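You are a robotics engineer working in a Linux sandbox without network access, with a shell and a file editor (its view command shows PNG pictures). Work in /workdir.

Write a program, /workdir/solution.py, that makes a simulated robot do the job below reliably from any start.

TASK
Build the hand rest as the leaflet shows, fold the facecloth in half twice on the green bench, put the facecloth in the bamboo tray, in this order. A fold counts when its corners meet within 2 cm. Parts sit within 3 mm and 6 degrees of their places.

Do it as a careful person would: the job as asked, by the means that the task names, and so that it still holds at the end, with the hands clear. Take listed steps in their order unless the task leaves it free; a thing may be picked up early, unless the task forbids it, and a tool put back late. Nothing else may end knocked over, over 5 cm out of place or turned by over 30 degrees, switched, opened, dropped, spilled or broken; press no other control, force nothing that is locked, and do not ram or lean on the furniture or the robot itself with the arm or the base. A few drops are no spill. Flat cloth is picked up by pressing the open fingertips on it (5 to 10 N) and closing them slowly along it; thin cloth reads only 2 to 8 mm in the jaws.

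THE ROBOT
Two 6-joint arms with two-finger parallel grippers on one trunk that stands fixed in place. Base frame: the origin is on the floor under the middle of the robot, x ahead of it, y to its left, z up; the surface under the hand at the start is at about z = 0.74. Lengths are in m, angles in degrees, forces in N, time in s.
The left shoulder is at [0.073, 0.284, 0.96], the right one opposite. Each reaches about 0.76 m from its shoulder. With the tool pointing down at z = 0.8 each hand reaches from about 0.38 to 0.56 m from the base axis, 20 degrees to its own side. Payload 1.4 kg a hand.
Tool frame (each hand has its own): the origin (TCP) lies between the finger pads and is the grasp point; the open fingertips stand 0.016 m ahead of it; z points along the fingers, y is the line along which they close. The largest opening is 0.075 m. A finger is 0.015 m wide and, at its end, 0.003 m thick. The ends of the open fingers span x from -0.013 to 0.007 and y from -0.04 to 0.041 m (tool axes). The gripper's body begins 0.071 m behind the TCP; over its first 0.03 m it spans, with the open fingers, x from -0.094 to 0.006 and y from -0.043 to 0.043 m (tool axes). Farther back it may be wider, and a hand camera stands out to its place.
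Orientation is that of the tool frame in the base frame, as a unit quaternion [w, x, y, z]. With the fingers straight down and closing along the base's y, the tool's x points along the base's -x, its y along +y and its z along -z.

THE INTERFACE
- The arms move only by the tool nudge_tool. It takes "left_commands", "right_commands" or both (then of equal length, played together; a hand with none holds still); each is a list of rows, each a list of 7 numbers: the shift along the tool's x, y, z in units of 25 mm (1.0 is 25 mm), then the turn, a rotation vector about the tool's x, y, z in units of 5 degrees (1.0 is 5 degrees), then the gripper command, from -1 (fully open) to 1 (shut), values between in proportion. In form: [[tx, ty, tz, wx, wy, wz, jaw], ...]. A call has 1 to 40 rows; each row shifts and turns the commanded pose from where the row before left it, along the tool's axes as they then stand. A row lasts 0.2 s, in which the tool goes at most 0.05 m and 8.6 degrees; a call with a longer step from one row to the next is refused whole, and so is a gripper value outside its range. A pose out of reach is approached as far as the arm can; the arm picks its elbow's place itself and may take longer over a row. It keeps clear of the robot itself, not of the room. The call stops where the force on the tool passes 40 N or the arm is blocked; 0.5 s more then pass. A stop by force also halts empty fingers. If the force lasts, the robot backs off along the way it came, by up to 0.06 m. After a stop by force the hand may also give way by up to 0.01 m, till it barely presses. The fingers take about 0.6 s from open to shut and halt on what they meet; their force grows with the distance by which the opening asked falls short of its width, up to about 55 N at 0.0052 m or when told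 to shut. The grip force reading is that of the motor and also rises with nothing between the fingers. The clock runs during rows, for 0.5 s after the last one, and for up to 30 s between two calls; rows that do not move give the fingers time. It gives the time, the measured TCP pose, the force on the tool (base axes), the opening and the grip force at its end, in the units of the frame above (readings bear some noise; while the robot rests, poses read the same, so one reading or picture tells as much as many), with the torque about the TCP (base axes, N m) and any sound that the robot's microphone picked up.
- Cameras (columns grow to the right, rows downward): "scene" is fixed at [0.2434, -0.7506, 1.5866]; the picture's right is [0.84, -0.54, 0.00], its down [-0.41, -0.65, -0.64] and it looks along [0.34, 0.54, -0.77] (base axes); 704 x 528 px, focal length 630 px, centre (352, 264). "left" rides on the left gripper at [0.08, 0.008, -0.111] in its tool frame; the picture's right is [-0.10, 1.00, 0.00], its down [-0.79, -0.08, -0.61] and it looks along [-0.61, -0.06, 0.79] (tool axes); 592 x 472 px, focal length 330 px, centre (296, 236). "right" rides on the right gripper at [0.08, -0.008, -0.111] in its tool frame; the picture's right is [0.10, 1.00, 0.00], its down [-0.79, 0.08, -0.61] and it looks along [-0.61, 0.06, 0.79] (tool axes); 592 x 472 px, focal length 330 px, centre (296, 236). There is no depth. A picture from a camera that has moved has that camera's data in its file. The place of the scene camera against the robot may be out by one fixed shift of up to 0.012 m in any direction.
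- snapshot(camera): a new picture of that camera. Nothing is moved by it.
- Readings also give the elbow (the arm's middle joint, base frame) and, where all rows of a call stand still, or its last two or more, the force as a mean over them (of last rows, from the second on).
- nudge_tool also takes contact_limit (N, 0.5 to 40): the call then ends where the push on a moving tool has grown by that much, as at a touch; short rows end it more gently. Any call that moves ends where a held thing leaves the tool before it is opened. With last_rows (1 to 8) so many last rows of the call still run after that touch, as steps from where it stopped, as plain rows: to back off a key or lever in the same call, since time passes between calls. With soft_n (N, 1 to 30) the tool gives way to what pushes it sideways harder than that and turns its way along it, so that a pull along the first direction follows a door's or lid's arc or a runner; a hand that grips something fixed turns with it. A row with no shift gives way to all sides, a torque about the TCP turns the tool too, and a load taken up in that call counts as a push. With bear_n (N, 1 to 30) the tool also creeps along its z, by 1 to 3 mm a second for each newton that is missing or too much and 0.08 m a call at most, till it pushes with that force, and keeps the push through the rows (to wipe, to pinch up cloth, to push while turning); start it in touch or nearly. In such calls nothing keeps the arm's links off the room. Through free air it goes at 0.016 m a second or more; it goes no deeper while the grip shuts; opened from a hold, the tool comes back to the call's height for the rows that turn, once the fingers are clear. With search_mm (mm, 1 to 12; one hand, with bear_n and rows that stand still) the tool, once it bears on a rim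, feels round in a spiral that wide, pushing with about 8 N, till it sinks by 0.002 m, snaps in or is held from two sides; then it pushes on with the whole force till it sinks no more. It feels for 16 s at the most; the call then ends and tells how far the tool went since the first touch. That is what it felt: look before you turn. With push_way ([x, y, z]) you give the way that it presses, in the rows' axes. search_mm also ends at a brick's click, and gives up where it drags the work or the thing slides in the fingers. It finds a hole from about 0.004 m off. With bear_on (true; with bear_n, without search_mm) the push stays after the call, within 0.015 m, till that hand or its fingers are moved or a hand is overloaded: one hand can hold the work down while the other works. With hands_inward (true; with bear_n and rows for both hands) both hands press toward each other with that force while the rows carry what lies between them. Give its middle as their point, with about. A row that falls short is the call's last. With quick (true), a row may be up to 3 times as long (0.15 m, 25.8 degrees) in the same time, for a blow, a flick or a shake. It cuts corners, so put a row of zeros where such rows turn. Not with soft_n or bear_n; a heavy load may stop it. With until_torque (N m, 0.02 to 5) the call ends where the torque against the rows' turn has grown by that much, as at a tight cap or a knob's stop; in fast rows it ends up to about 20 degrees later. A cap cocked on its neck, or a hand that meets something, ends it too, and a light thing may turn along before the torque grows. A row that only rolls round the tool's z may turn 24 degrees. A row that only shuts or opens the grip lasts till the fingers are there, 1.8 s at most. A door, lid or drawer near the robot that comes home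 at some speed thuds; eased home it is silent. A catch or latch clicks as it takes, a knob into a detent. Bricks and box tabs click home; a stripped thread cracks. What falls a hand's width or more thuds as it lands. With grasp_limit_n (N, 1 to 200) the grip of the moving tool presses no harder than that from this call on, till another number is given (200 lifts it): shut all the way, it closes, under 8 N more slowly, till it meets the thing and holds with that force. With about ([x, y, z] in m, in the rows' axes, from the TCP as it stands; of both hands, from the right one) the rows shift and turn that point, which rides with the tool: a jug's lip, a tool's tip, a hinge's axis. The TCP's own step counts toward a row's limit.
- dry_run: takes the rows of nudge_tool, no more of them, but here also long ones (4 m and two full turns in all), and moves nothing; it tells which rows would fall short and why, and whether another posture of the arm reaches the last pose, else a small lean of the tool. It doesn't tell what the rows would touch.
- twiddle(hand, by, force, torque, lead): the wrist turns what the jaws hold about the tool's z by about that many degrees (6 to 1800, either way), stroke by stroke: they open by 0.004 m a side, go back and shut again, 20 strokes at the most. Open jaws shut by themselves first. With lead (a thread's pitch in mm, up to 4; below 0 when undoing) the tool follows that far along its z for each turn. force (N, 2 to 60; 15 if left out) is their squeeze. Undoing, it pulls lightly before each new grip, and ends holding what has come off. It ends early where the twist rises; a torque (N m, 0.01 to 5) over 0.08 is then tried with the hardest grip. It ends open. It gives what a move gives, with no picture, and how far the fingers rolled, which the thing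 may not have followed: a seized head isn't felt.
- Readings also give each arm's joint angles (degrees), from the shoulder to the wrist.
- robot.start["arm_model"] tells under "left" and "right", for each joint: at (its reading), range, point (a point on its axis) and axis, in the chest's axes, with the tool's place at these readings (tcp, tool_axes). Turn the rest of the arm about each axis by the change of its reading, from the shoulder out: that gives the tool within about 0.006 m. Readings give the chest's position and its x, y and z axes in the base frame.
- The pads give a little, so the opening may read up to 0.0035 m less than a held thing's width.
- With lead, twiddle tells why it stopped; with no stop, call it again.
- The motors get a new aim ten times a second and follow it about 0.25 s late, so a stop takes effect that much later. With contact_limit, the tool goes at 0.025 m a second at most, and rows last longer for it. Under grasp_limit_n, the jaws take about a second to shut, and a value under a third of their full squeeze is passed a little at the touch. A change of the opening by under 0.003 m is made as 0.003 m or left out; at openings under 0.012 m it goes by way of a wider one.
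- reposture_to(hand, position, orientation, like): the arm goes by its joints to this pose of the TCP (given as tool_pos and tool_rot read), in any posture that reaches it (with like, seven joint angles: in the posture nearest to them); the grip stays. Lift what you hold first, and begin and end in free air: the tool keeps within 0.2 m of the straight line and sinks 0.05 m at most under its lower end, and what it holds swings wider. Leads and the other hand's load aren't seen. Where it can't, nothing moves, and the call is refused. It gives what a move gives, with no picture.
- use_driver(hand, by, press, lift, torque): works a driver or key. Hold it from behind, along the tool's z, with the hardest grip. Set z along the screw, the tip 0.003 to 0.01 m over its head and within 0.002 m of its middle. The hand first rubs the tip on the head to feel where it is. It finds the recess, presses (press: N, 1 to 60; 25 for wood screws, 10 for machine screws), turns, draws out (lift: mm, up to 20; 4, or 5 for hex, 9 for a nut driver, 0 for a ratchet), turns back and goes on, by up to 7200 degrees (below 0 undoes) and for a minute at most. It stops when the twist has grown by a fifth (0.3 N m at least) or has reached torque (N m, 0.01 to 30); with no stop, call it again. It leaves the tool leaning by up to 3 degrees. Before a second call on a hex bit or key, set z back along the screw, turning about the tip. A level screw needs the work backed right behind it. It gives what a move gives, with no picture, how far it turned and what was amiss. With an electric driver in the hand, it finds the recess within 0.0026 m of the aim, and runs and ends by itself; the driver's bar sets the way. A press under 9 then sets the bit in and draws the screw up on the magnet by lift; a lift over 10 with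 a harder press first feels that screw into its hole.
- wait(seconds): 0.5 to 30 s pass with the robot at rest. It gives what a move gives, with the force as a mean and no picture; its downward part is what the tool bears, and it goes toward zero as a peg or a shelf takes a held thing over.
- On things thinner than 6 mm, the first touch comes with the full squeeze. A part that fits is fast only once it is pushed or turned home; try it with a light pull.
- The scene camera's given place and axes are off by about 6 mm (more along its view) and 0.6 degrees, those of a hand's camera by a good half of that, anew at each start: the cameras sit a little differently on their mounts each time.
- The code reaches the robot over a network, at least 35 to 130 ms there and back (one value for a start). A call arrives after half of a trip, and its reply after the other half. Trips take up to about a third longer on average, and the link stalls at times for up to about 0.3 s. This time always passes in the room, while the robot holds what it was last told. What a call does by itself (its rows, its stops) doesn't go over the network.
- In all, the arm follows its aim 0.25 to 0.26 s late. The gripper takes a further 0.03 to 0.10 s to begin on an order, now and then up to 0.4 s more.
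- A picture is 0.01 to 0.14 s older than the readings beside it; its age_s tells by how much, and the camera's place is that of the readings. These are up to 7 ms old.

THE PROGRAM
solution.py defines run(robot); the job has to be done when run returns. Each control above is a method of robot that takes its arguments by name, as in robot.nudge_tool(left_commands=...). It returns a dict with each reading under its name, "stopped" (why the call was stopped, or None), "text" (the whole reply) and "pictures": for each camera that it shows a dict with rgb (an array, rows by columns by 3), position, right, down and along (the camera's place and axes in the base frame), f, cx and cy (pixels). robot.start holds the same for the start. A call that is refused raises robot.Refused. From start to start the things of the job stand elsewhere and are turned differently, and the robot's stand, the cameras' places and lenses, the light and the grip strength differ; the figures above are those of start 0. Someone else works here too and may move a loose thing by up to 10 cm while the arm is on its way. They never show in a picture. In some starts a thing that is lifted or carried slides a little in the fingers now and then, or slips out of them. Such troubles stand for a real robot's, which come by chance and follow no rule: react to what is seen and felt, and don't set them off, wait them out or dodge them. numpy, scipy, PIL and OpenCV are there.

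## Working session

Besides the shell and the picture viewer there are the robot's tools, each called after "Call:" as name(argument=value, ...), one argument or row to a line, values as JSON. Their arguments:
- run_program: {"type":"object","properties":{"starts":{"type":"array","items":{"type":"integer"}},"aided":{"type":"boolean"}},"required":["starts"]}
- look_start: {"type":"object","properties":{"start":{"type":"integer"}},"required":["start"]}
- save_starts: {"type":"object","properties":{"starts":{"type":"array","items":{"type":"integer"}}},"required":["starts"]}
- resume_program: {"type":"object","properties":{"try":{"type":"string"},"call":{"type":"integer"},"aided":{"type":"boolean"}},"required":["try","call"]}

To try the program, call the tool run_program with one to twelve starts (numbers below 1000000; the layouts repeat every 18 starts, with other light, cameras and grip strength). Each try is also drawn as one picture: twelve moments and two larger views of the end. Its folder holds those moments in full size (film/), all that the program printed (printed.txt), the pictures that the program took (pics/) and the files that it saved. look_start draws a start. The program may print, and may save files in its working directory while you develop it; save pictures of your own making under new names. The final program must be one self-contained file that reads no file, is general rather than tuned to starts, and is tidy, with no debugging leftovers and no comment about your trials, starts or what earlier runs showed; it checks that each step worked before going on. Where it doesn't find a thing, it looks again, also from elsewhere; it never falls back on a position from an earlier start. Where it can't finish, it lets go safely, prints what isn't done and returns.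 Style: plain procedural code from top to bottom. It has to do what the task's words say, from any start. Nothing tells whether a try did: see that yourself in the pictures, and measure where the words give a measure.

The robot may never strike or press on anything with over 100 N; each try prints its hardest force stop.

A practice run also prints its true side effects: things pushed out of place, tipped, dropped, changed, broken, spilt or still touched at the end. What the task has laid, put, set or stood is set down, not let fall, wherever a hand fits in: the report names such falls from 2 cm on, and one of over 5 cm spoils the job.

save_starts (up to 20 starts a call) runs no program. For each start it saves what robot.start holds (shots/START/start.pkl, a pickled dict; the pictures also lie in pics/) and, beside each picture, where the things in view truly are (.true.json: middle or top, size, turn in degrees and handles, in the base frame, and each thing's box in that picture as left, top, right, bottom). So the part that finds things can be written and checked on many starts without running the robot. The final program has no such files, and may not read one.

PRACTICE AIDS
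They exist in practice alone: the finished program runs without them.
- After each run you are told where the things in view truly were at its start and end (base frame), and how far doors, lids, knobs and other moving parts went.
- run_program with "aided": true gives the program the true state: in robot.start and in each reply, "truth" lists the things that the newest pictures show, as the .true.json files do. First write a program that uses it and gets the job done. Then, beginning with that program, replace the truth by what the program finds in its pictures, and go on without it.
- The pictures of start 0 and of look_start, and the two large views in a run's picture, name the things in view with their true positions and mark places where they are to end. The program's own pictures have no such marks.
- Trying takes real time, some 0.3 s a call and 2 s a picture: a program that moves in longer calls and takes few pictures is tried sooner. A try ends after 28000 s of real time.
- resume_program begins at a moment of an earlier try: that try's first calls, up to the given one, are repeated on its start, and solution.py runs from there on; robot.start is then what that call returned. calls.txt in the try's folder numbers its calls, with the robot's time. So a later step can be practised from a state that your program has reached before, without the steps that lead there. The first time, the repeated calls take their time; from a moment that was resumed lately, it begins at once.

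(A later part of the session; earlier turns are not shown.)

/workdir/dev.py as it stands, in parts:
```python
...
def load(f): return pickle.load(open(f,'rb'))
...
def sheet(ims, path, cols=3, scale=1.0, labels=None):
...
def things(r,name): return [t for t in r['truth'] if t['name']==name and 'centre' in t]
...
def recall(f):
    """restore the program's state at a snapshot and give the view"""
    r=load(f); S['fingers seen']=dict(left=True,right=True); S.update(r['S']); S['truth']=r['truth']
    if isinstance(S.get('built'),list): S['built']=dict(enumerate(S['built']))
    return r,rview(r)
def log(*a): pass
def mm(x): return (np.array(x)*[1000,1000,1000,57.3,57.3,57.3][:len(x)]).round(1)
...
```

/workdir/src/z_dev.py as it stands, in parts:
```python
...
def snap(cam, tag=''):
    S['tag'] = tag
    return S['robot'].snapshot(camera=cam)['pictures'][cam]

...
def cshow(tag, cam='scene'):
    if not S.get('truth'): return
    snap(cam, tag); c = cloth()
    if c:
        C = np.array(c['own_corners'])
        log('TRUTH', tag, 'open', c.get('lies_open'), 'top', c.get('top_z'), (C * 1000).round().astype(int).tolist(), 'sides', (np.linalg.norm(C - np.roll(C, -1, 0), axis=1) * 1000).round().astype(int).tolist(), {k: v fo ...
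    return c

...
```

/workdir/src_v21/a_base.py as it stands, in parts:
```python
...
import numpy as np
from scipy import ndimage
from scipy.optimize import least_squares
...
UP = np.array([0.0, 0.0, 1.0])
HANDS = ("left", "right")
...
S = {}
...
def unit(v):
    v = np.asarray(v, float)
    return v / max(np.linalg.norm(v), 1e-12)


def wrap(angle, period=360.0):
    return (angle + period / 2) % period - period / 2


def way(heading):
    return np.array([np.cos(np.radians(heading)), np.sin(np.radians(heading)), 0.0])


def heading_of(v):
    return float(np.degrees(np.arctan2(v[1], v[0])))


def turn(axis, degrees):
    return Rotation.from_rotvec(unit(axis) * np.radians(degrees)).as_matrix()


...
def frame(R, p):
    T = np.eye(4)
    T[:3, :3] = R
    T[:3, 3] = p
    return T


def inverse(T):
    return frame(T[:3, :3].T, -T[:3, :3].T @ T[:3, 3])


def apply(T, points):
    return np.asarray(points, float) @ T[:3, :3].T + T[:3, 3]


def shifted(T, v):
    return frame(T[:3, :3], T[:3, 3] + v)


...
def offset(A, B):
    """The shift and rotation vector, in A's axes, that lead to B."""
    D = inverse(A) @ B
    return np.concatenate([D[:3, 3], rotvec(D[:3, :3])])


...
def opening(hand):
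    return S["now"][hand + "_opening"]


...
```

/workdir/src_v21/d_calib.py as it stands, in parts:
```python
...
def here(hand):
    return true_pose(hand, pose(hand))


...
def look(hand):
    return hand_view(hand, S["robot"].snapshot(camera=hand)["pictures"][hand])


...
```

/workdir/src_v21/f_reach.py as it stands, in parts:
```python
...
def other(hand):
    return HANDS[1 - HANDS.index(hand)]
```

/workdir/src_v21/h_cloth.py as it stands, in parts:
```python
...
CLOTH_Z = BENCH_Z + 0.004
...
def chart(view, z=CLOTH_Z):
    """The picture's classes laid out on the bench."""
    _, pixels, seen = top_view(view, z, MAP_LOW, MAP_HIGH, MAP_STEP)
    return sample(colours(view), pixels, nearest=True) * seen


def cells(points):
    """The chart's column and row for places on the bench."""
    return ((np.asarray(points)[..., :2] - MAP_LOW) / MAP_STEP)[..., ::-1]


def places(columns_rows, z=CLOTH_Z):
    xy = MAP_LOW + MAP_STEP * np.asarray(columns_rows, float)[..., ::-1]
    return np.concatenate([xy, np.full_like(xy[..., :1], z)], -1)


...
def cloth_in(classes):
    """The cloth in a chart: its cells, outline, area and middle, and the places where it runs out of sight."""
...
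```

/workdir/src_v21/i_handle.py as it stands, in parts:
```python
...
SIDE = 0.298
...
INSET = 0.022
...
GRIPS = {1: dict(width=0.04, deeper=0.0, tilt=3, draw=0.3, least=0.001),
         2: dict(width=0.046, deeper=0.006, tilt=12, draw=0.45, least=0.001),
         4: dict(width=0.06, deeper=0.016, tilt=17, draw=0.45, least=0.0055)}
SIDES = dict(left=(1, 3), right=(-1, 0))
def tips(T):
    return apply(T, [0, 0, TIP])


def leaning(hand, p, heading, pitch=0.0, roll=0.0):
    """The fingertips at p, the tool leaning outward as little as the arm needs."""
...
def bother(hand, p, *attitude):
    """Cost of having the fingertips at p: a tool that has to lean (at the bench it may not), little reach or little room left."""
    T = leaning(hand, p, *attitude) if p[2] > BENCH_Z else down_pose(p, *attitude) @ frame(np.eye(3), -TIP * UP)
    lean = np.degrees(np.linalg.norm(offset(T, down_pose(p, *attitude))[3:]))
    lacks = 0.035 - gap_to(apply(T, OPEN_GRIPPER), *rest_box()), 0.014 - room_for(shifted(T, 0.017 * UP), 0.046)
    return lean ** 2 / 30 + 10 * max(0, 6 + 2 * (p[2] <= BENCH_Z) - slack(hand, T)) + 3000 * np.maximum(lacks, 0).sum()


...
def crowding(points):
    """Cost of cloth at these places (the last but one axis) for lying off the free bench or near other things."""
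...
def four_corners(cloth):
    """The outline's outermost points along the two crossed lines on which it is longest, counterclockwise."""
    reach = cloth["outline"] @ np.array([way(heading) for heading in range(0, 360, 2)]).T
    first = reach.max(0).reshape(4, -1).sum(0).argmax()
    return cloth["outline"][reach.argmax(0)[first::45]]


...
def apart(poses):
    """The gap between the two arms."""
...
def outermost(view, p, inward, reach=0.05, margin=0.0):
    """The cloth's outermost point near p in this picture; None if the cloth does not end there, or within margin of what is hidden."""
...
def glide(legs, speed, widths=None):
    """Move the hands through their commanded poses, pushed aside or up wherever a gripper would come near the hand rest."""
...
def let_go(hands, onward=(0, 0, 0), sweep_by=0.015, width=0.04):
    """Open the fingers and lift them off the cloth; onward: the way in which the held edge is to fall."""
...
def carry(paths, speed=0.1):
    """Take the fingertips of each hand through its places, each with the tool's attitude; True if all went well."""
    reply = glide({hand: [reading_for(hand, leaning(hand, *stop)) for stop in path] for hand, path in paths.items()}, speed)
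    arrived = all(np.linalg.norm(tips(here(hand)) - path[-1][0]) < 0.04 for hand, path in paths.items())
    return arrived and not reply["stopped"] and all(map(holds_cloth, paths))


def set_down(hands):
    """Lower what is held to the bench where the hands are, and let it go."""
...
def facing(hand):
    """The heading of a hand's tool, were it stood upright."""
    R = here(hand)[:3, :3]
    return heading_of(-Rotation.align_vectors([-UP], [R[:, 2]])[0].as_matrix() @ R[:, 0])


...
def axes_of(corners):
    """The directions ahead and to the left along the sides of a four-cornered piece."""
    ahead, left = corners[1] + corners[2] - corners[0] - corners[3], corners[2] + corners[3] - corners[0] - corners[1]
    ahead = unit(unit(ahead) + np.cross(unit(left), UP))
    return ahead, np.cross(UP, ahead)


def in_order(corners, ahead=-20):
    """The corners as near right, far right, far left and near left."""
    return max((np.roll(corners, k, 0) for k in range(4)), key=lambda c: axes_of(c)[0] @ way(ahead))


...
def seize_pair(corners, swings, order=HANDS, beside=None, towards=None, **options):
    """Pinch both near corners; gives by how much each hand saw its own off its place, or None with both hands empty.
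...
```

```bash
cd /workdir; cat > src/i_then_fold.py <<'EOF'


# ---------------------------------------------------------------- folding

# The first fold has its frame (x ahead, y left) at the near right corner of the strip that it makes. Its path: how far to the left
# and how high the held edge goes. ENDS: where the fingertips end, from the corners that they meet. The upper layer is laid
# a centimetre ahead of the lower one, which the longer way round the second crease then uses up.
LAY = ((0.005, 0.28), (0.055, 0.255), (0.098, 0.225), (0.155, 0.165), (0.2, 0.105), (0.155, 0.078), (0.105, 0.052))
ROLLS = dict(left=-20, right=30)
ENDS = dict(left=np.array([0.0, 0.012, 0.015]), right=np.array([0.027, 0.009, 0.015]))
SECOND_END = np.array([-0.016, 0.021, 0.02])


def box_of(cloth):
    """The corners of the least rectangle round the cloth, in order."""
    box = cv2.boxPoints(cv2.minAreaRect(cloth["outline"][:, :2].astype(np.float32))).astype(float)
    box = np.column_stack([box, np.full(4, CLOTH_Z)])
    return in_order(box if np.cross(box[1] - box[0], box[2] - box[1])[2] > 0 else box[::-1], 5)


def stops_of(F, out, z, width=SIDE - 2 * INSET):
    """Each hand's place and attitude in the first fold, with the held edge this far to the left and this high."""
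    return {hand: (apply(F, [(SIDE + side * width) / 2, out, z]), heading_of(F[:3, 0]), 0, ROLLS[hand]) for hand, (side, _) in SIDES.items()}


def plan_drag(F):
    """Cost and length of the best pull toward the robot for a strip that lies at F, so that its far end is within easy reach."""
    yaw, best = heading_of(F[:3, 0]), (np.inf, 0.0)
    for drag in np.arange(0, 0.151, 0.015):
        far = F @ frame(np.eye(3), [SIDE - drag, 0, 0])
        cost = 3200 * drag ** 2 + bother("right", apply(far, [-0.015, INSET, 0.02]), yaw + 90, 30)
        if cost < best[0]:
            cost += bother("right", apply(far, [0.02, INSET, 0.04]), yaw + 90, 30) + bother("right", far[:3, 3], yaw + 45, 0, 17)
            best = min(best, (cost + bother("left", apply(far, [-0.015, SIDE / 2 - INSET, 0.02]), yaw - 90, 35), drag))
    return best


def strip_cost(F):
    """How awkward it is to make the first fold at F, and then the second."""
    yaw = heading_of(F[:3, 0])
    cost = crowding(apply(F, [(a, b, 0) for a in np.linspace(0, SIDE, 5) for b in (0, 0.2)])) + 0.05 * (yaw - 5) ** 2
    for out, z in ((-0.015, 0.305), (0.195, 0.105), (0.0, 0.01)):
        stops = stops_of(F, out, z)
        cost += sum(bother(hand, *stop) for hand, stop in stops.items())
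        cost += 4000 * max(0, 0.015 - apart({hand: leaning(hand, *stop) for hand, stop in stops.items()}))
    cost += 2 * bother("left", apply(F, [-0.005, 0.13, -0.005]), yaw - 90, 35, 12) + 2 * bother("right", apply(F, [0, 0.01, -0.005]), yaw + 90, 30, -12)
    return cost + plan_drag(F)[0]


def strip_place():
    """The best frame for the first fold, found in steps of a centimetre and five degrees."""
    known = {}

    def place(x, y, yaw):
        return frame(turn(UP, 5 * yaw), [0.01 * x, 0.01 * y, CLOTH_Z])

    def cost(step):
        if step not in known:
            known[step] = strip_cost(place(*step)) + 25 * max(0, 30 - step[0])
        return known[step]
    best = min([(x, y, 1) for x in (30, 33) for y in (-2, 4, 10, 16)], key=cost)
    for _ in range(20):
        best = min([best] + [tuple(best + sign * np.array(d)) for sign in (1, -1) for d in ((1, 0, 0), (0, 1, 0), (0, 0, 1), (1, 1, 0), (0, 1, -1))], key=cost)
    log('strip', np.array(best), round(cost(best)), np.round(plan_drag(place(*best)), 3))  #dev
    return place(*best)


def hang(F, offs):
    """Lift the held edge till the cloth hangs free and swing it to where the first fold begins; gives the hands' distance, or None."""
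    starts = {hand: tips(here(hand)) - offs[hand] for hand in HANDS}
    line, width = heading_of(starts["left"] - starts["right"]), np.linalg.norm((starts["left"] - starts["right"])[:2])
    ends, paths = stops_of(F, -0.018, 0.305, width), {hand: [] for hand in HANDS}
    for s, t in ((0.02, 0), (0.1, 0), (0.25, 0), (0.6, 0), (0.9, 0), (1, 0.2), (1, 0.4), (1, 0.6), (1, 0.8), (1, 1)):
        p = starts["right"] + (ends["right"][0] - starts["right"]) * [t, t, s]
        across = way(line + t * wrap(heading_of(F[:3, 0]) - line))
        for hand, (_, heading, pitch, roll) in ends.items():
            paths[hand].append((p + offs[hand] + width * across * (hand == "left"), facing(hand) + t * wrap(heading - facing(hand)), pitch, t * roll))
    return width if carry(paths, 0.12) else None


def come_down(ends):
    """Bring the fingertips of both hands exactly to these places."""
    for _ in range(2):
        glide({hand: [shifted(S["aim"][hand], end - tips(here(hand)))] for hand, end in ends.items()}, 0.04)
    log('  miss', [(mm(ends[hand] - tips(here(hand))).tolist(), opening(hand)) for hand in ends])  #dev
    cshow('over'); snap('right', 'landing')  #dev


def land_first(F, offs):
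    """Bring the held corners down on the lower ones; False if these are not seen.
    Only the right hand sees its mark to the end; a mark that is not seen is taken to be as far off as the other."""
    ahead, left, stops = F[:3, 0], F[:3, 1], stops_of(F, 0, 0)
    marks = {hand: apply(F, [SIDE * (hand == "left"), 0.01, 0]) + offs[hand] for hand in HANDS}
    sighted = set()
    for back, z, hands, reach in ((0.035, 0.022, HANDS, 0.07), (0.012, 0.009, ["right"], 0.05), (0, 0, ["right"], 0.025)):
        seen = {hand: outermost(look(hand), marks[hand], unit(left - SIDES[hand][0] * ahead), reach, 0.004) for hand in hands}
        log('  marks', [(None if p is None else mm(p - marks[hand])[:2].tolist(), opening(hand)) for hand, p in seen.items()])  #dev
        seen = {hand: p for hand, p in seen.items() if p is not None}
        sighted |= set(seen)
        moved = next((p - marks[hand] for hand, p in seen.items()), 0)
        marks = {hand: seen.get(hand, mark + moved * (hand not in sighted)) for hand, mark in marks.items()}
        ends = {hand: mark + F[:3, :3] @ ENDS[hand] for hand, mark in marks.items()}
        if back and not carry({hand: [(end + back * left + z * UP, *stops[hand][1:])] for hand, end in ends.items()}, 0.07):
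            return False
    if "right" in sighted:
        come_down(ends)
    return "right" in sighted


def first_fold(cloth):
    """Hang the spread cloth by its near corners, swing it a quarter round, lay half of it out to the left and bring the rest back
    over it, so that a strip lies lengthwise ahead; gives where it then lies."""
    corners, F = in_order(four_corners(cloth)), strip_place()
    offs = seize_pair(corners, (45, 45, 35), towards=dict.fromkeys(HANDS, axes_of(corners)[1]))
    if not offs:
        return cloth["middle"]
    cshow('pinched')  #dev
    for _ in range(3):
        width = hang(F, offs)
        cshow('hang')  #dev
        rows = [stops_of(F, out, z, width or 0) for out, z in LAY]
        if not (width and carry({hand: [(stops[hand][0] + offs[hand], *stops[hand][1:]) for stops in rows] for hand in HANDS}, 0.09)):
            break
        cshow('laid')  #dev
        if land_first(F, offs):
            let_go(HANDS, -F[:3, 1])
            return apply(F, [SIDE / 2, SIDE / 4, 0])
        if not all(map(holds_cloth, HANDS)):
            break
    set_down(HANDS)
    return apply(F, [SIDE / 2, SIDE / 4, 0])


def far_corner(view, F, reach):
    """The frame of the strip's far right corner, squared up by its straight right edge, if the picture shows it near F; else None."""
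    cloth = cloth_in(chart(view))
    if not cloth:
        return None
    outline = apply(inverse(F), cloth["outline"])
    best = (outline @ [1, -0.3, 0] - 9 * (np.linalg.norm(outline, axis=1) > reach)).argmax()
    if np.linalg.norm(outline[best]) > reach - 0.005 or (np.linalg.norm(cloth["hidden"] - cloth["outline"][best], axis=1) < 0.004).any():
        return None
    plain = np.linalg.norm(cloth["outline"][:, None] - np.vstack([cloth["hidden"], [9, 9, 9]]), axis=2).min(1) > 0.002
    slices = [np.flatnonzero(np.abs(outline[:, 0] - outline[best, 0] + back) < 0.003) for back in np.arange(0.02, 0.1, 0.005)]
    edge = np.array([outline[k] for k in (ks[outline[ks, 1].argmin()] for ks in slices if len(ks)) if plain[k]])
    if len(edge) < 7:
        return F @ frame(np.eye(3), outline[best])
    slope, side = stats.theilslopes(edge[:, 1], edge[:, 0] - outline[best, 0], method="joint")[:2]
    return F @ frame(turn(UP, np.clip(np.degrees(np.arctan(slope)), -10, 10)), [outline[best, 0], side, 0])


def land_second(F, across, attitudes):
    """Bring the held corners down on the far ones, of which the right one is expected at F; False if that is not seen.
    across: the way from the right hand to the left one, in F's axes."""
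    stages, sighted = [(0.035, 0.022, 0.075), (0.012, 0.012, 0.05), (0, 0, 0.025)], False
    for _ in range(6):
        back, z, reach = stages[0]
        seen = far_corner(look("right"), F, reach)
        log('  far', None if seen is None else mm(offset(F, seen))[[0, 1, 5]], opening('left'), opening('right'))  #dev
        if seen is not None:
            F, sighted = seen, True
        if sighted:
            stages.pop(0)
        else:
            F = shifted(F, 0.025 * F[:3, 0])
        ends = dict(right=apply(F, SECOND_END), left=apply(F, SECOND_END + across))
        if not stages:
            come_down(ends)
            return True
        back += 0.03 * (not sighted)
        if not carry({hand: [(end - back * F[:3, 0] + z * UP, *attitudes[hand])] for hand, end in ends.items()}, 0.07):
            return False
    return False


def second_fold(cloth):
    """Pinch both layers at the strip's two near corners, draw it nearer and take them over onto the far ones; gives where it then lies."""
    corners = box_of(cloth)
    ahead, left = axes_of(corners)
    R = turn(UP, heading_of(ahead))
    drag = plan_drag(frame(R, corners[0]))[1]
    beside = leaning("left", corners[3] + 0.01 * ahead - 0.03 * left, heading_of(-left), 35)
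    offs = seize_pair(corners, (45, 45), HANDS[::-1], beside, dict(left=-left, right=left), leeway=0, grip=GRIPS[2])
    if not offs:
        return cloth["middle"]
    cshow('pinched')  #dev
    starts = {hand: tips(here(hand)) * [1, 1, 0] + CLOTH_Z * UP for hand in HANDS}
    attitudes = {hand: (heading_of(-side * left), np.degrees(np.arcsin(-side * here(hand)[:3, 2] @ left))) for hand, (side, _) in SIDES.items()}
    far = corners[1] + offs["right"] * [1, 1, 0] - drag * ahead
    far += left * ((starts["right"] - far) @ left - SECOND_END[1])
    length = (far - starts["right"]) @ ahead
    lift = [(0, 0.04 + 0.3 * drag), (0, 0.055 + drag)] if drag else [(0.01, 0.025), (0.05, 0.06)]
    arc = lift + [(max(length - 0.17, 0), 0.07 + 0.4 * drag), (length - 0.125, 0.065), (length - 0.085, 0.045)]
    across = np.array([(offs["left"] - offs["right"]) @ ahead, (starts["left"] - starts["right"]) @ left + 0.01, 0])
    log('  drag', drag, round(length, 3), mm(across), [round(a[1]) for a in attitudes.values()])  #dev
    laid = carry({hand: [(starts[hand] + s * ahead + z * UP, *attitudes[hand]) for s, z in arc] for hand in HANDS}, 0.08)
    cshow('laid')  #dev
    if laid and land_second(frame(R, far), across, attitudes):
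        let_go(HANDS, ahead)
    else:
        set_down(HANDS)
    return far - SIDE / 4 * (ahead - left)
EOF
sed -i 's/^from scipy import ndimage$/from scipy import ndimage, stats/' src/a_base.py; grep -n "stats" src/*.py | grep -v theil
python3 -c "import scipy; print(scipy.__version__)"
cat > exp/k50.py <<'EOF'
exec(open('/workdir/dev.py').read())
ims=[];labels=[]
for s in sys.argv[2].split(','):
    d=f'/workdir/runs/{sys.argv[1]}_start{s}'
    fs=sorted(glob.glob(d+'/snap_*'))
    k=[i for i,f in enumerate(fs) if 'scene_laid' in f and 'left_find' in fs[min(i+1,len(fs)-1)]]
    if len(k)<2: continue
    sv=[f for f in fs[:k[1]] if 'survey' in f][-1]
    r,v=recall([f for f in fs[:k[1]] if 'hover' in f][-1]); corners=box_of(S['cloth']); ahead,left=axes_of(corners)
    F=None
    for f in [f for f in fs[k[1]:k[1]+9] if 'right_find' in f]:
        r,v=recall(f); tip=tips(here('right')); C=np.array(things(r,'facecloth')[0]['own_corners']) if things(r,'facecloth') else None
        if F is None: F=frame(turn(UP,heading_of(ahead)),tip*[1,1,0]+CLOTH_Z*UP+0.085*ahead-0.021*left); reach=0.075
        G=far_corner(v,F,reach); reach=0.05
        cl=chart(v); im=np.array([[0,0,0],[90,90,90],[40,120,40],[230,130,160]],np.uint8)[cl]
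        im=cv2.resize(im,None,fx=3,fy=3,interpolation=cv2.INTER_NEAREST)
        P=lambda p: tuple(np.round((cells(p)+0.5)*3).astype(int))
        cv2.circle(im,P(tip),4,(0,255,255),-1); cv2.circle(im,P(F[:3,3]),3,(255,255,255),1)
        if G is not None:
            cv2.line(im,P(G[:3,3]),P(apply(G,[-0.1,0,0])),(255,255,0),1); cv2.line(im,P(G[:3,3]),P(apply(G,[0,0.05,0])),(255,255,0),1)
            tr=''
            if C is not None:
                o=np.argsort(C@ahead); N=C[o[:2]]; Fa=C[o[2:]]; Fl=Fa[Fa[:,2].argmin()]
                if C[:,2].argsort()[:2].tolist(): Fa=C[C[:,2].argsort()[:2]]; N=C[C[:,2].argsort()[2:]]; Fl=Fa[0]
                tr=(mm(G[:3,:3].T@(N.mean(0)-Fl))-mm(G[:3,:3].T@(tip-G[:3,3])))[:2].round()
            print(s,f[-30:-22],mm(offset(F,G))[[0,1,5]],'tip',mm(G[:3,:3].T@(tip-G[:3,3])).round(),'held-tip',tr); F=G
        else: print(s,f[-30:-22],None)
        c=P(F[:3,3]-0.03*ahead+0.03*left); ims.append(cv2.getRectSubPix(im,(240,240),tuple(map(float,c)))[::-1,::-1].copy()); labels.append(s)
sheet(ims,'/workdir/pics/a.png',6,1,labels)
EOF
rm -f pics/a.png; python3 exp/k50.py 034 0,3,8,12,19,22,23,33
```

```text
src/a_base.py:3:from scipy import ndimage, stats
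src/e_find.py:124:    count, _, stats, middles = cv2.connectedComponentsWithStats(
src/e_find.py:127:    for k in np.argsort(-stats[1:, 4])[:8] + 1:
src/e_find.py:129:        area = stats[k, 4] * (np.linalg.norm(spot - view["T"][:3, 3]) / view["f"]) ** 2
1.16.1
0 /snap_05 [ 7.4 -8.9  1.5] tip [-92.  32.  40.] held-tip [  6. -17.]
0 /snap_05 [-2.5 -0.3 -1.5] tip [-50.  18.  45.] held-tip [  2. -16.]
0 /snap_05 [12.4  3.5  4.3] tip [-38.  21.  32.] held-tip [ -0. -16.]
3 /snap_04 None
3 /snap_04 [ 27.8 -24.3   4.1] tip [-55.  24.  45.] held-tip [  4. -16.]
3 /snap_05 [11.5 -0.3  5.6] tip [-43.  20.  28.] held-tip [  2. -18.]
8 /snap_04 None
8 /snap_05 [ 35.  -23.9   1. ] tip [-49.  14.  48.] held-tip [  8. -13.]
8 /snap_05 [ 2.7 -1.3  0. ] tip [-40.  19.  33.] held-tip [  9. -16.]
12 /snap_06 None
12 /snap_06 [ 40.7 -27.    0.2] tip [-90.  20.  48.] held-tip [ 15. -25.]
12 /snap_06 [13.3  0.8  4. ] tip [-60.  20.  31.] held-tip [ 11. -30.]
19 /snap_04 None
19 /snap_05 None
19 /snap_05 None
22 /snap_05 None
22 /snap_05 None
22 /snap_05 None
23 /snap_06 None
23 /snap_06 None
23 /snap_06 None
33 /snap_06 None
33 /snap_06 None
33 /snap_06 None
```

View /workdir/pics/a.png

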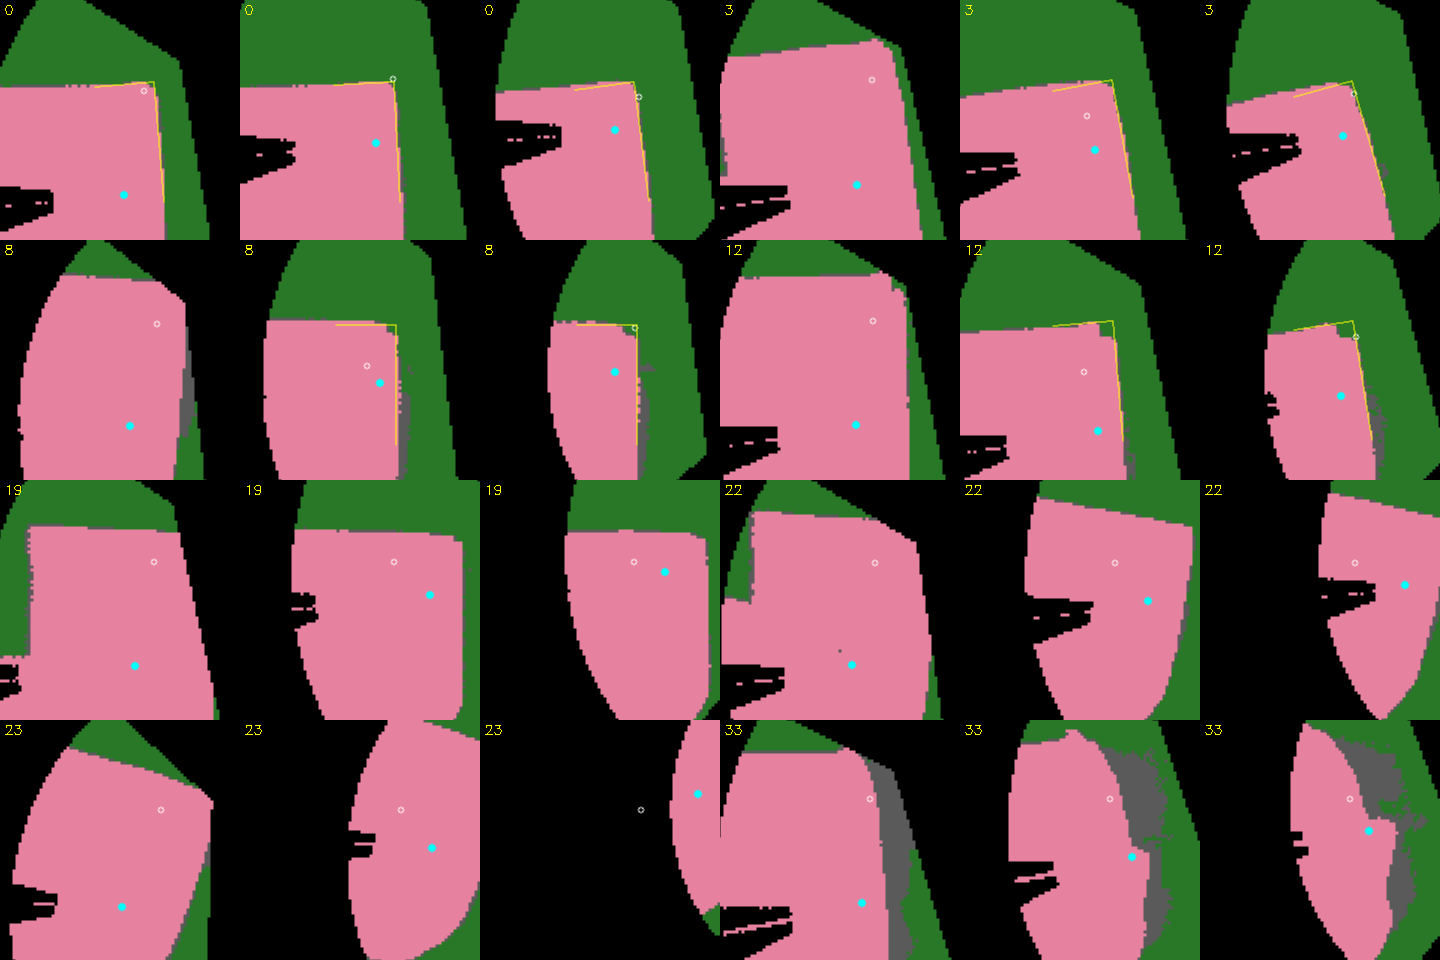

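```bash
cd /workdir; cat > exp/k51.py <<'EOF'
exec(open('/workdir/dev.py').read())
ims=[];labels=[]
for s in sys.argv[2].split(','):
    d=f'/workdir/runs/{sys.argv[1]}_start{s}'
    fs=sorted(glob.glob(d+'/snap_*'))
    k=[i for i,f in enumerate(fs) if 'scene_laid' in f and 'left_find' in fs[min(i+1,len(fs)-1)]]
    out=[]; o=None
    for f in fs[k[1]-1:k[1]+12]:
        if not any(t in f for t in ('right_find','scene_over','scene_folded','pinched')): continue
        r=load(f); c=things(r,'facecloth')
        if not c: continue
        C=np.array(c[0]['own_corners'])
        if o is None: o=np.argsort(-C[:,0])[:2]; o=o[np.argsort(C[o,2])]
        out.append(f.split('_')[-1][:4]+str((C[o[0]]*1000).round().astype(int)[:2].tolist()))
        if s in('33','8') and 'right_find' in f: ims.append(r['pic']['rgb']); labels.append(s)
    print(s,*out)
sheet(ims,'/workdir/pics/a.png',3,0.6,labels)
EOF
rm -f pics/a.png; python3 exp/k51.py 034 0,3,8,12,19,22,23,33
```

```text
0 pinc[561, 1] mark[543, -4] mark[544, -4] mark[557, -1] over[572, 4] fold[586, 3]
3 pinc[560, -12] mark[536, -21] mark[536, -21] mark[548, -18] over[558, -16] fold[572, -8]
8 pinc[576, 86] mark[516, 83] mark[524, 83] mark[526, 84] over[536, 88] fold[544, 85]
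12 pinc[602, 51] mark[543, 50] mark[546, 50] mark[560, 55] over[589, 72] fold[590, 76]
19 pinc[563, 171] mark[462, 144] mark[463, 144] mark[467, 145] over[469, 147] fold[476, 152]
22 pinc[593, 132] mark[486, 97] mark[483, 84] mark[491, 74] over[521, 87] fold[524, 87]
23 pinc[634, 85] mark[567, 61] mark[602, 16] mark[637, 11] over[649, 15] fold[651, 13]
33 pinc[603, 176] mark[494, 171] mark[509, 175] mark[517, 181] over[525, 189] fold[530, 193]
```

View /workdir/pics/a.png

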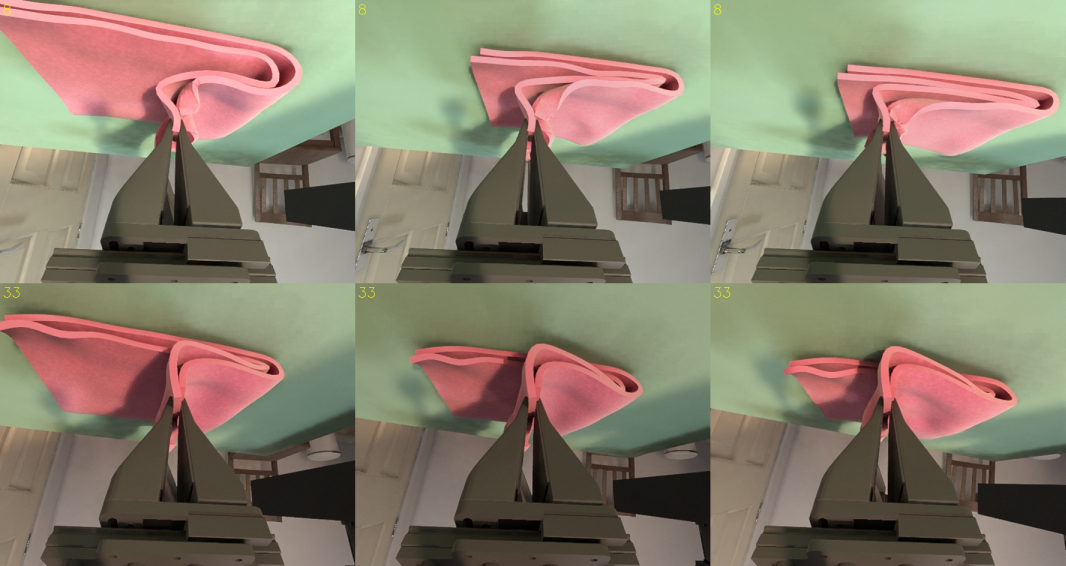

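```bash
cd /workdir; cat exp/f10.py | head -40; python3 exp/f10.py 034,035 2>&1 | cut -c1-200 | head -50
```

```text
# fold 1 per hand: opening, top-low at over and at the end, movement of the low corner from laid to over to the end
import re,sys,ast,glob,numpy as np
for run in sys.argv[1].split(','):
  for d in sorted(glob.glob(f'/workdir/runs/{run}_start*')):
    txt=open(d+'/log.txt').read(); k=txt.find('] strip')
    if k<0: continue
    t=txt[k:]; g=lambda tag:np.array(ast.literal_eval(re.search(r'TRUTH '+tag+r' open \S+ top \S+ (\[\[.*?\]\])',t).group(1)),float)
    try: H,L,O,E=g('hang'),g('laid'),g('over'),g('folded')
    except AttributeError: continue
    near=np.argsort(H[:,0]); n=sorted(near[:2],key=lambda i:H[i,2]); fa=sorted(near[2:],key=lambda i:H[i,2]); o=[*n,*fa]
    L,O,E=L[o],O[o],E[o]; a=E[2]-E[0]; a[2]=0; a/=np.linalg.norm(a); R=np.array([a,np.cross([0,0,1],a),[0,0,1]]); L,O,E=L@R.T,O@R.T,E@R.T
    m=ast.literal_eval(re.search(r'miss (.*)',t).group(1)); f=lambda v:'(%3d,%3d,%3d)'%tuple(v); f2=lambda v:'(%3d,%3d)'%tuple(v[:2])
    par=re.search(r'GROUP (\S+)',txt)
    print(d[-11:].replace('_start','/')[-6:].ljust(6),par.group(1) if par else '','| '.join('%s %.1f over%s end%s low%s%s miss%s'%(h,1000*mm[1],f(O[j]-O[i]),f(E[j]-E[i]),f2(O[i]-L[i]),f2(E[i]-O[i]),f(np.array(mm[0]))) for h,i,j,mm in (('R',0,1,m[1]),('L',2,3,m[0]))))
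/034/0  R 2.2 over(  4, 11, 16) end(  6,  5,  6) low(  0, -4)( -3, -6) miss( -5, -3, -2)| L 2.8 over(  4, 23, 17) end(  3,  0,  6) low(  1, -7)( -2, -3) miss( -2,  2, -3)
034/12  R 2.5 over( 16,  6, 13) end( 11, -5, -1) low(  0,  0)(  5, -3) miss( -2, -2, -2)| L 2.5 over(  6, 22, 23) end(  7,  1, 11) low(  0,-10)(  7,  2) miss(  0,  1, -2)
034/14  R 3.3 over( 15, 15,  7) end( 11, -7, 18) low( -1,  0)(  0,  0) miss( -3, -2,  1)| L 2.2 over( -5, 15, 16) end(  2,  0, 17) low(  0,  0)(  0, -1) miss(  1,  0,  1)
034/16  R 3.8 over( 16, 15,  9) end( 13, -8, 18) low(  0, -2)(  1, -2) miss( -5, -1, -2)| L 2.7 over(  0, 14,  6) end(  7, -2,  9) low(  0, -7)(  3,  2) miss(  2,  0,  2)
034/19  R 3.0 over(  6,  7, 22) end(  4,  0,  6) low( -1, -6)(  0,  0) miss( -3, -1,  0)| L 2.2 over(  2, 23, 19) end(  5,  0, 11) low(  1, -6)( -2,  0) miss(  2,  0,  0)
/034/2  R 3.0 over( 21, 10,  8) end( 13, -9, 19) low( -2,  1)( -2, -1) miss( -9,  0,  0)| L 2.3 over(  0, 27, 13) end(  5,  4,  6) low(  0,-15)( -4, -5) miss(  9,  1,  5)
034/22  R 2.4 over( 13,  5, 25) end(  2, -5,  5) low(  1, -3)(  0,  0) miss(-12, -1, -3)| L 2.4 over(  0, 22, 21) end(  1, -3,  7) low(  3, -6)( -5, -5) miss( 23, -2, 16)
034/23  R 2.3 over( -3, 12, 21) end( -3,  2,  7) low( 28, -5)(  0,  0) miss(-12,  0, -3)| L 2.7 over(-10,  7, 32) end(  1,-23, 16) low( 31,-65)( -6,  0) miss(  6,  1, -6)
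034/29  R 2.8 over( 16, 18, 11) end(  7, -7, 18) low(  1, -9)( -1,  1) miss( -3,  0, -2)| L 2.4 over(  1, 22, 18) end(  5,  0,  6) low(  0, -1)( -1,  0) miss(  3,  0,  1)
/034/3  R 2.4 over(  5,  7, 18) end(  5,  0,  6) low(  3, -1)(-14, -3) miss( -6, -3,  0)| L 2.4 over(  2, 23, 14) end(  2,  1,  5) low(  4,-14)(-15, -2) miss(  1,  0,  0)
034/33  R 3.0 over( 15,  5, 24) end( 11, -5,  5) low(  0, -4)(  0,  0) miss( -4,  0, -2)| L 2.7 over( -1, 20, 24) end(  0, -2,  9) low(  2, -5)(  0, -2) miss(  3,  0,  0)
/034/8  R 2.4 over( 10, 10, 22) end( 11,  4,  6) low(  1, -4)(  0, -5) miss( -7, -1, -3)| L 2.4 over(  3, 23, 18) end(  7,  4,  5) low(  3,-10)(  1, -2) miss(  5,  0,  1)
035/36  R 3.3 over(  8, 17,  8) end(  6,  6, 15) low( -3, -4)( -4, -7) miss( -3, -1,  1)| L 2.9 over( -2, 22, 17) end(  0, -2,  7) low( -1, -8)( -2, -1) miss(  1,  1, -2)
035/37  R 1.5 over( 14, 28, 18) end(  3, 15, 15) low(  3,-42)(  1, -2) miss( -6,  0, -3)| L 2.5 over( -6, 18, 23) end( -3, -5, 11) low(  5, -5)(  4, -1) miss(  6,  0,  4)
035/39  R 2.4 over( 11, -1, 29) end(  1,-12,  4) low(  0,  0)(  1, -1) miss( -4,  0, -1)| L 5.1 over( -2, 16,  4) end( -4,-23,  5) low(  2, -7)(  4, -3) miss(  2,  0,  1)
035/40  R 2.2 over( -1, 17,  8) end(  7, 10,  6) low(  0, -6)( -5, -9) miss( -2, -3, -2)| L 2.4 over(  0, 21, 18) end(  0,  0,  7) low(  1, -7)( -2, -1) miss(  1,  1,  0)
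035/41  R 2.5 over(  8, 27, 11) end(  6, 19,  3) low(  0,-18)( -2,-13) miss( -4, -2, -5)| L 3.4 over(-12, 26, 28) end( -1,  0, 11) low(  2, -8)( -4,  0) miss(  0,  1,  0)
035/48  R 3.6 over(  5, 30,  9) end(  8,-15,  7) low( 10,-21)(-16,-13) miss(-15, -6, -3)| L 2.4 over(  0,  5, 21) end(  1,-21,  8) low(  2, -4)( -8, -1) miss( 12,  1,  7)
035/50  R 3.4 over(  6, 23,  7) end(  7,  3, 17) low( -5,-13)(  9, -6) miss( -1,  0,  0)| L 2.4 over( -4, 23, 20) end( -1,  0, 17) low( -4, -3)( 17,  0) miss(-15,  7,-18)
035/51  R 2.4 over(  6, 22, 23) end( -1, 17, 22) low(  0,-23)( -4,-19) miss( -2, -2, -4)| L 2.4 over( -7, 25, 29) end(-12, -1,  9) low(  3,  1)(  0,  1) miss(  1,  0,  0)
035/52  R 3.2 over(  1, 10, 14) end( -2,  6,  5) low( -2, -3)( -6, -5) miss( -4, -2,  1)| L 3.2 over( -8, 21, 16) end( -9,  0,  5) low(  0, -6)( -3, -2) miss(  1,  0,  0)
```

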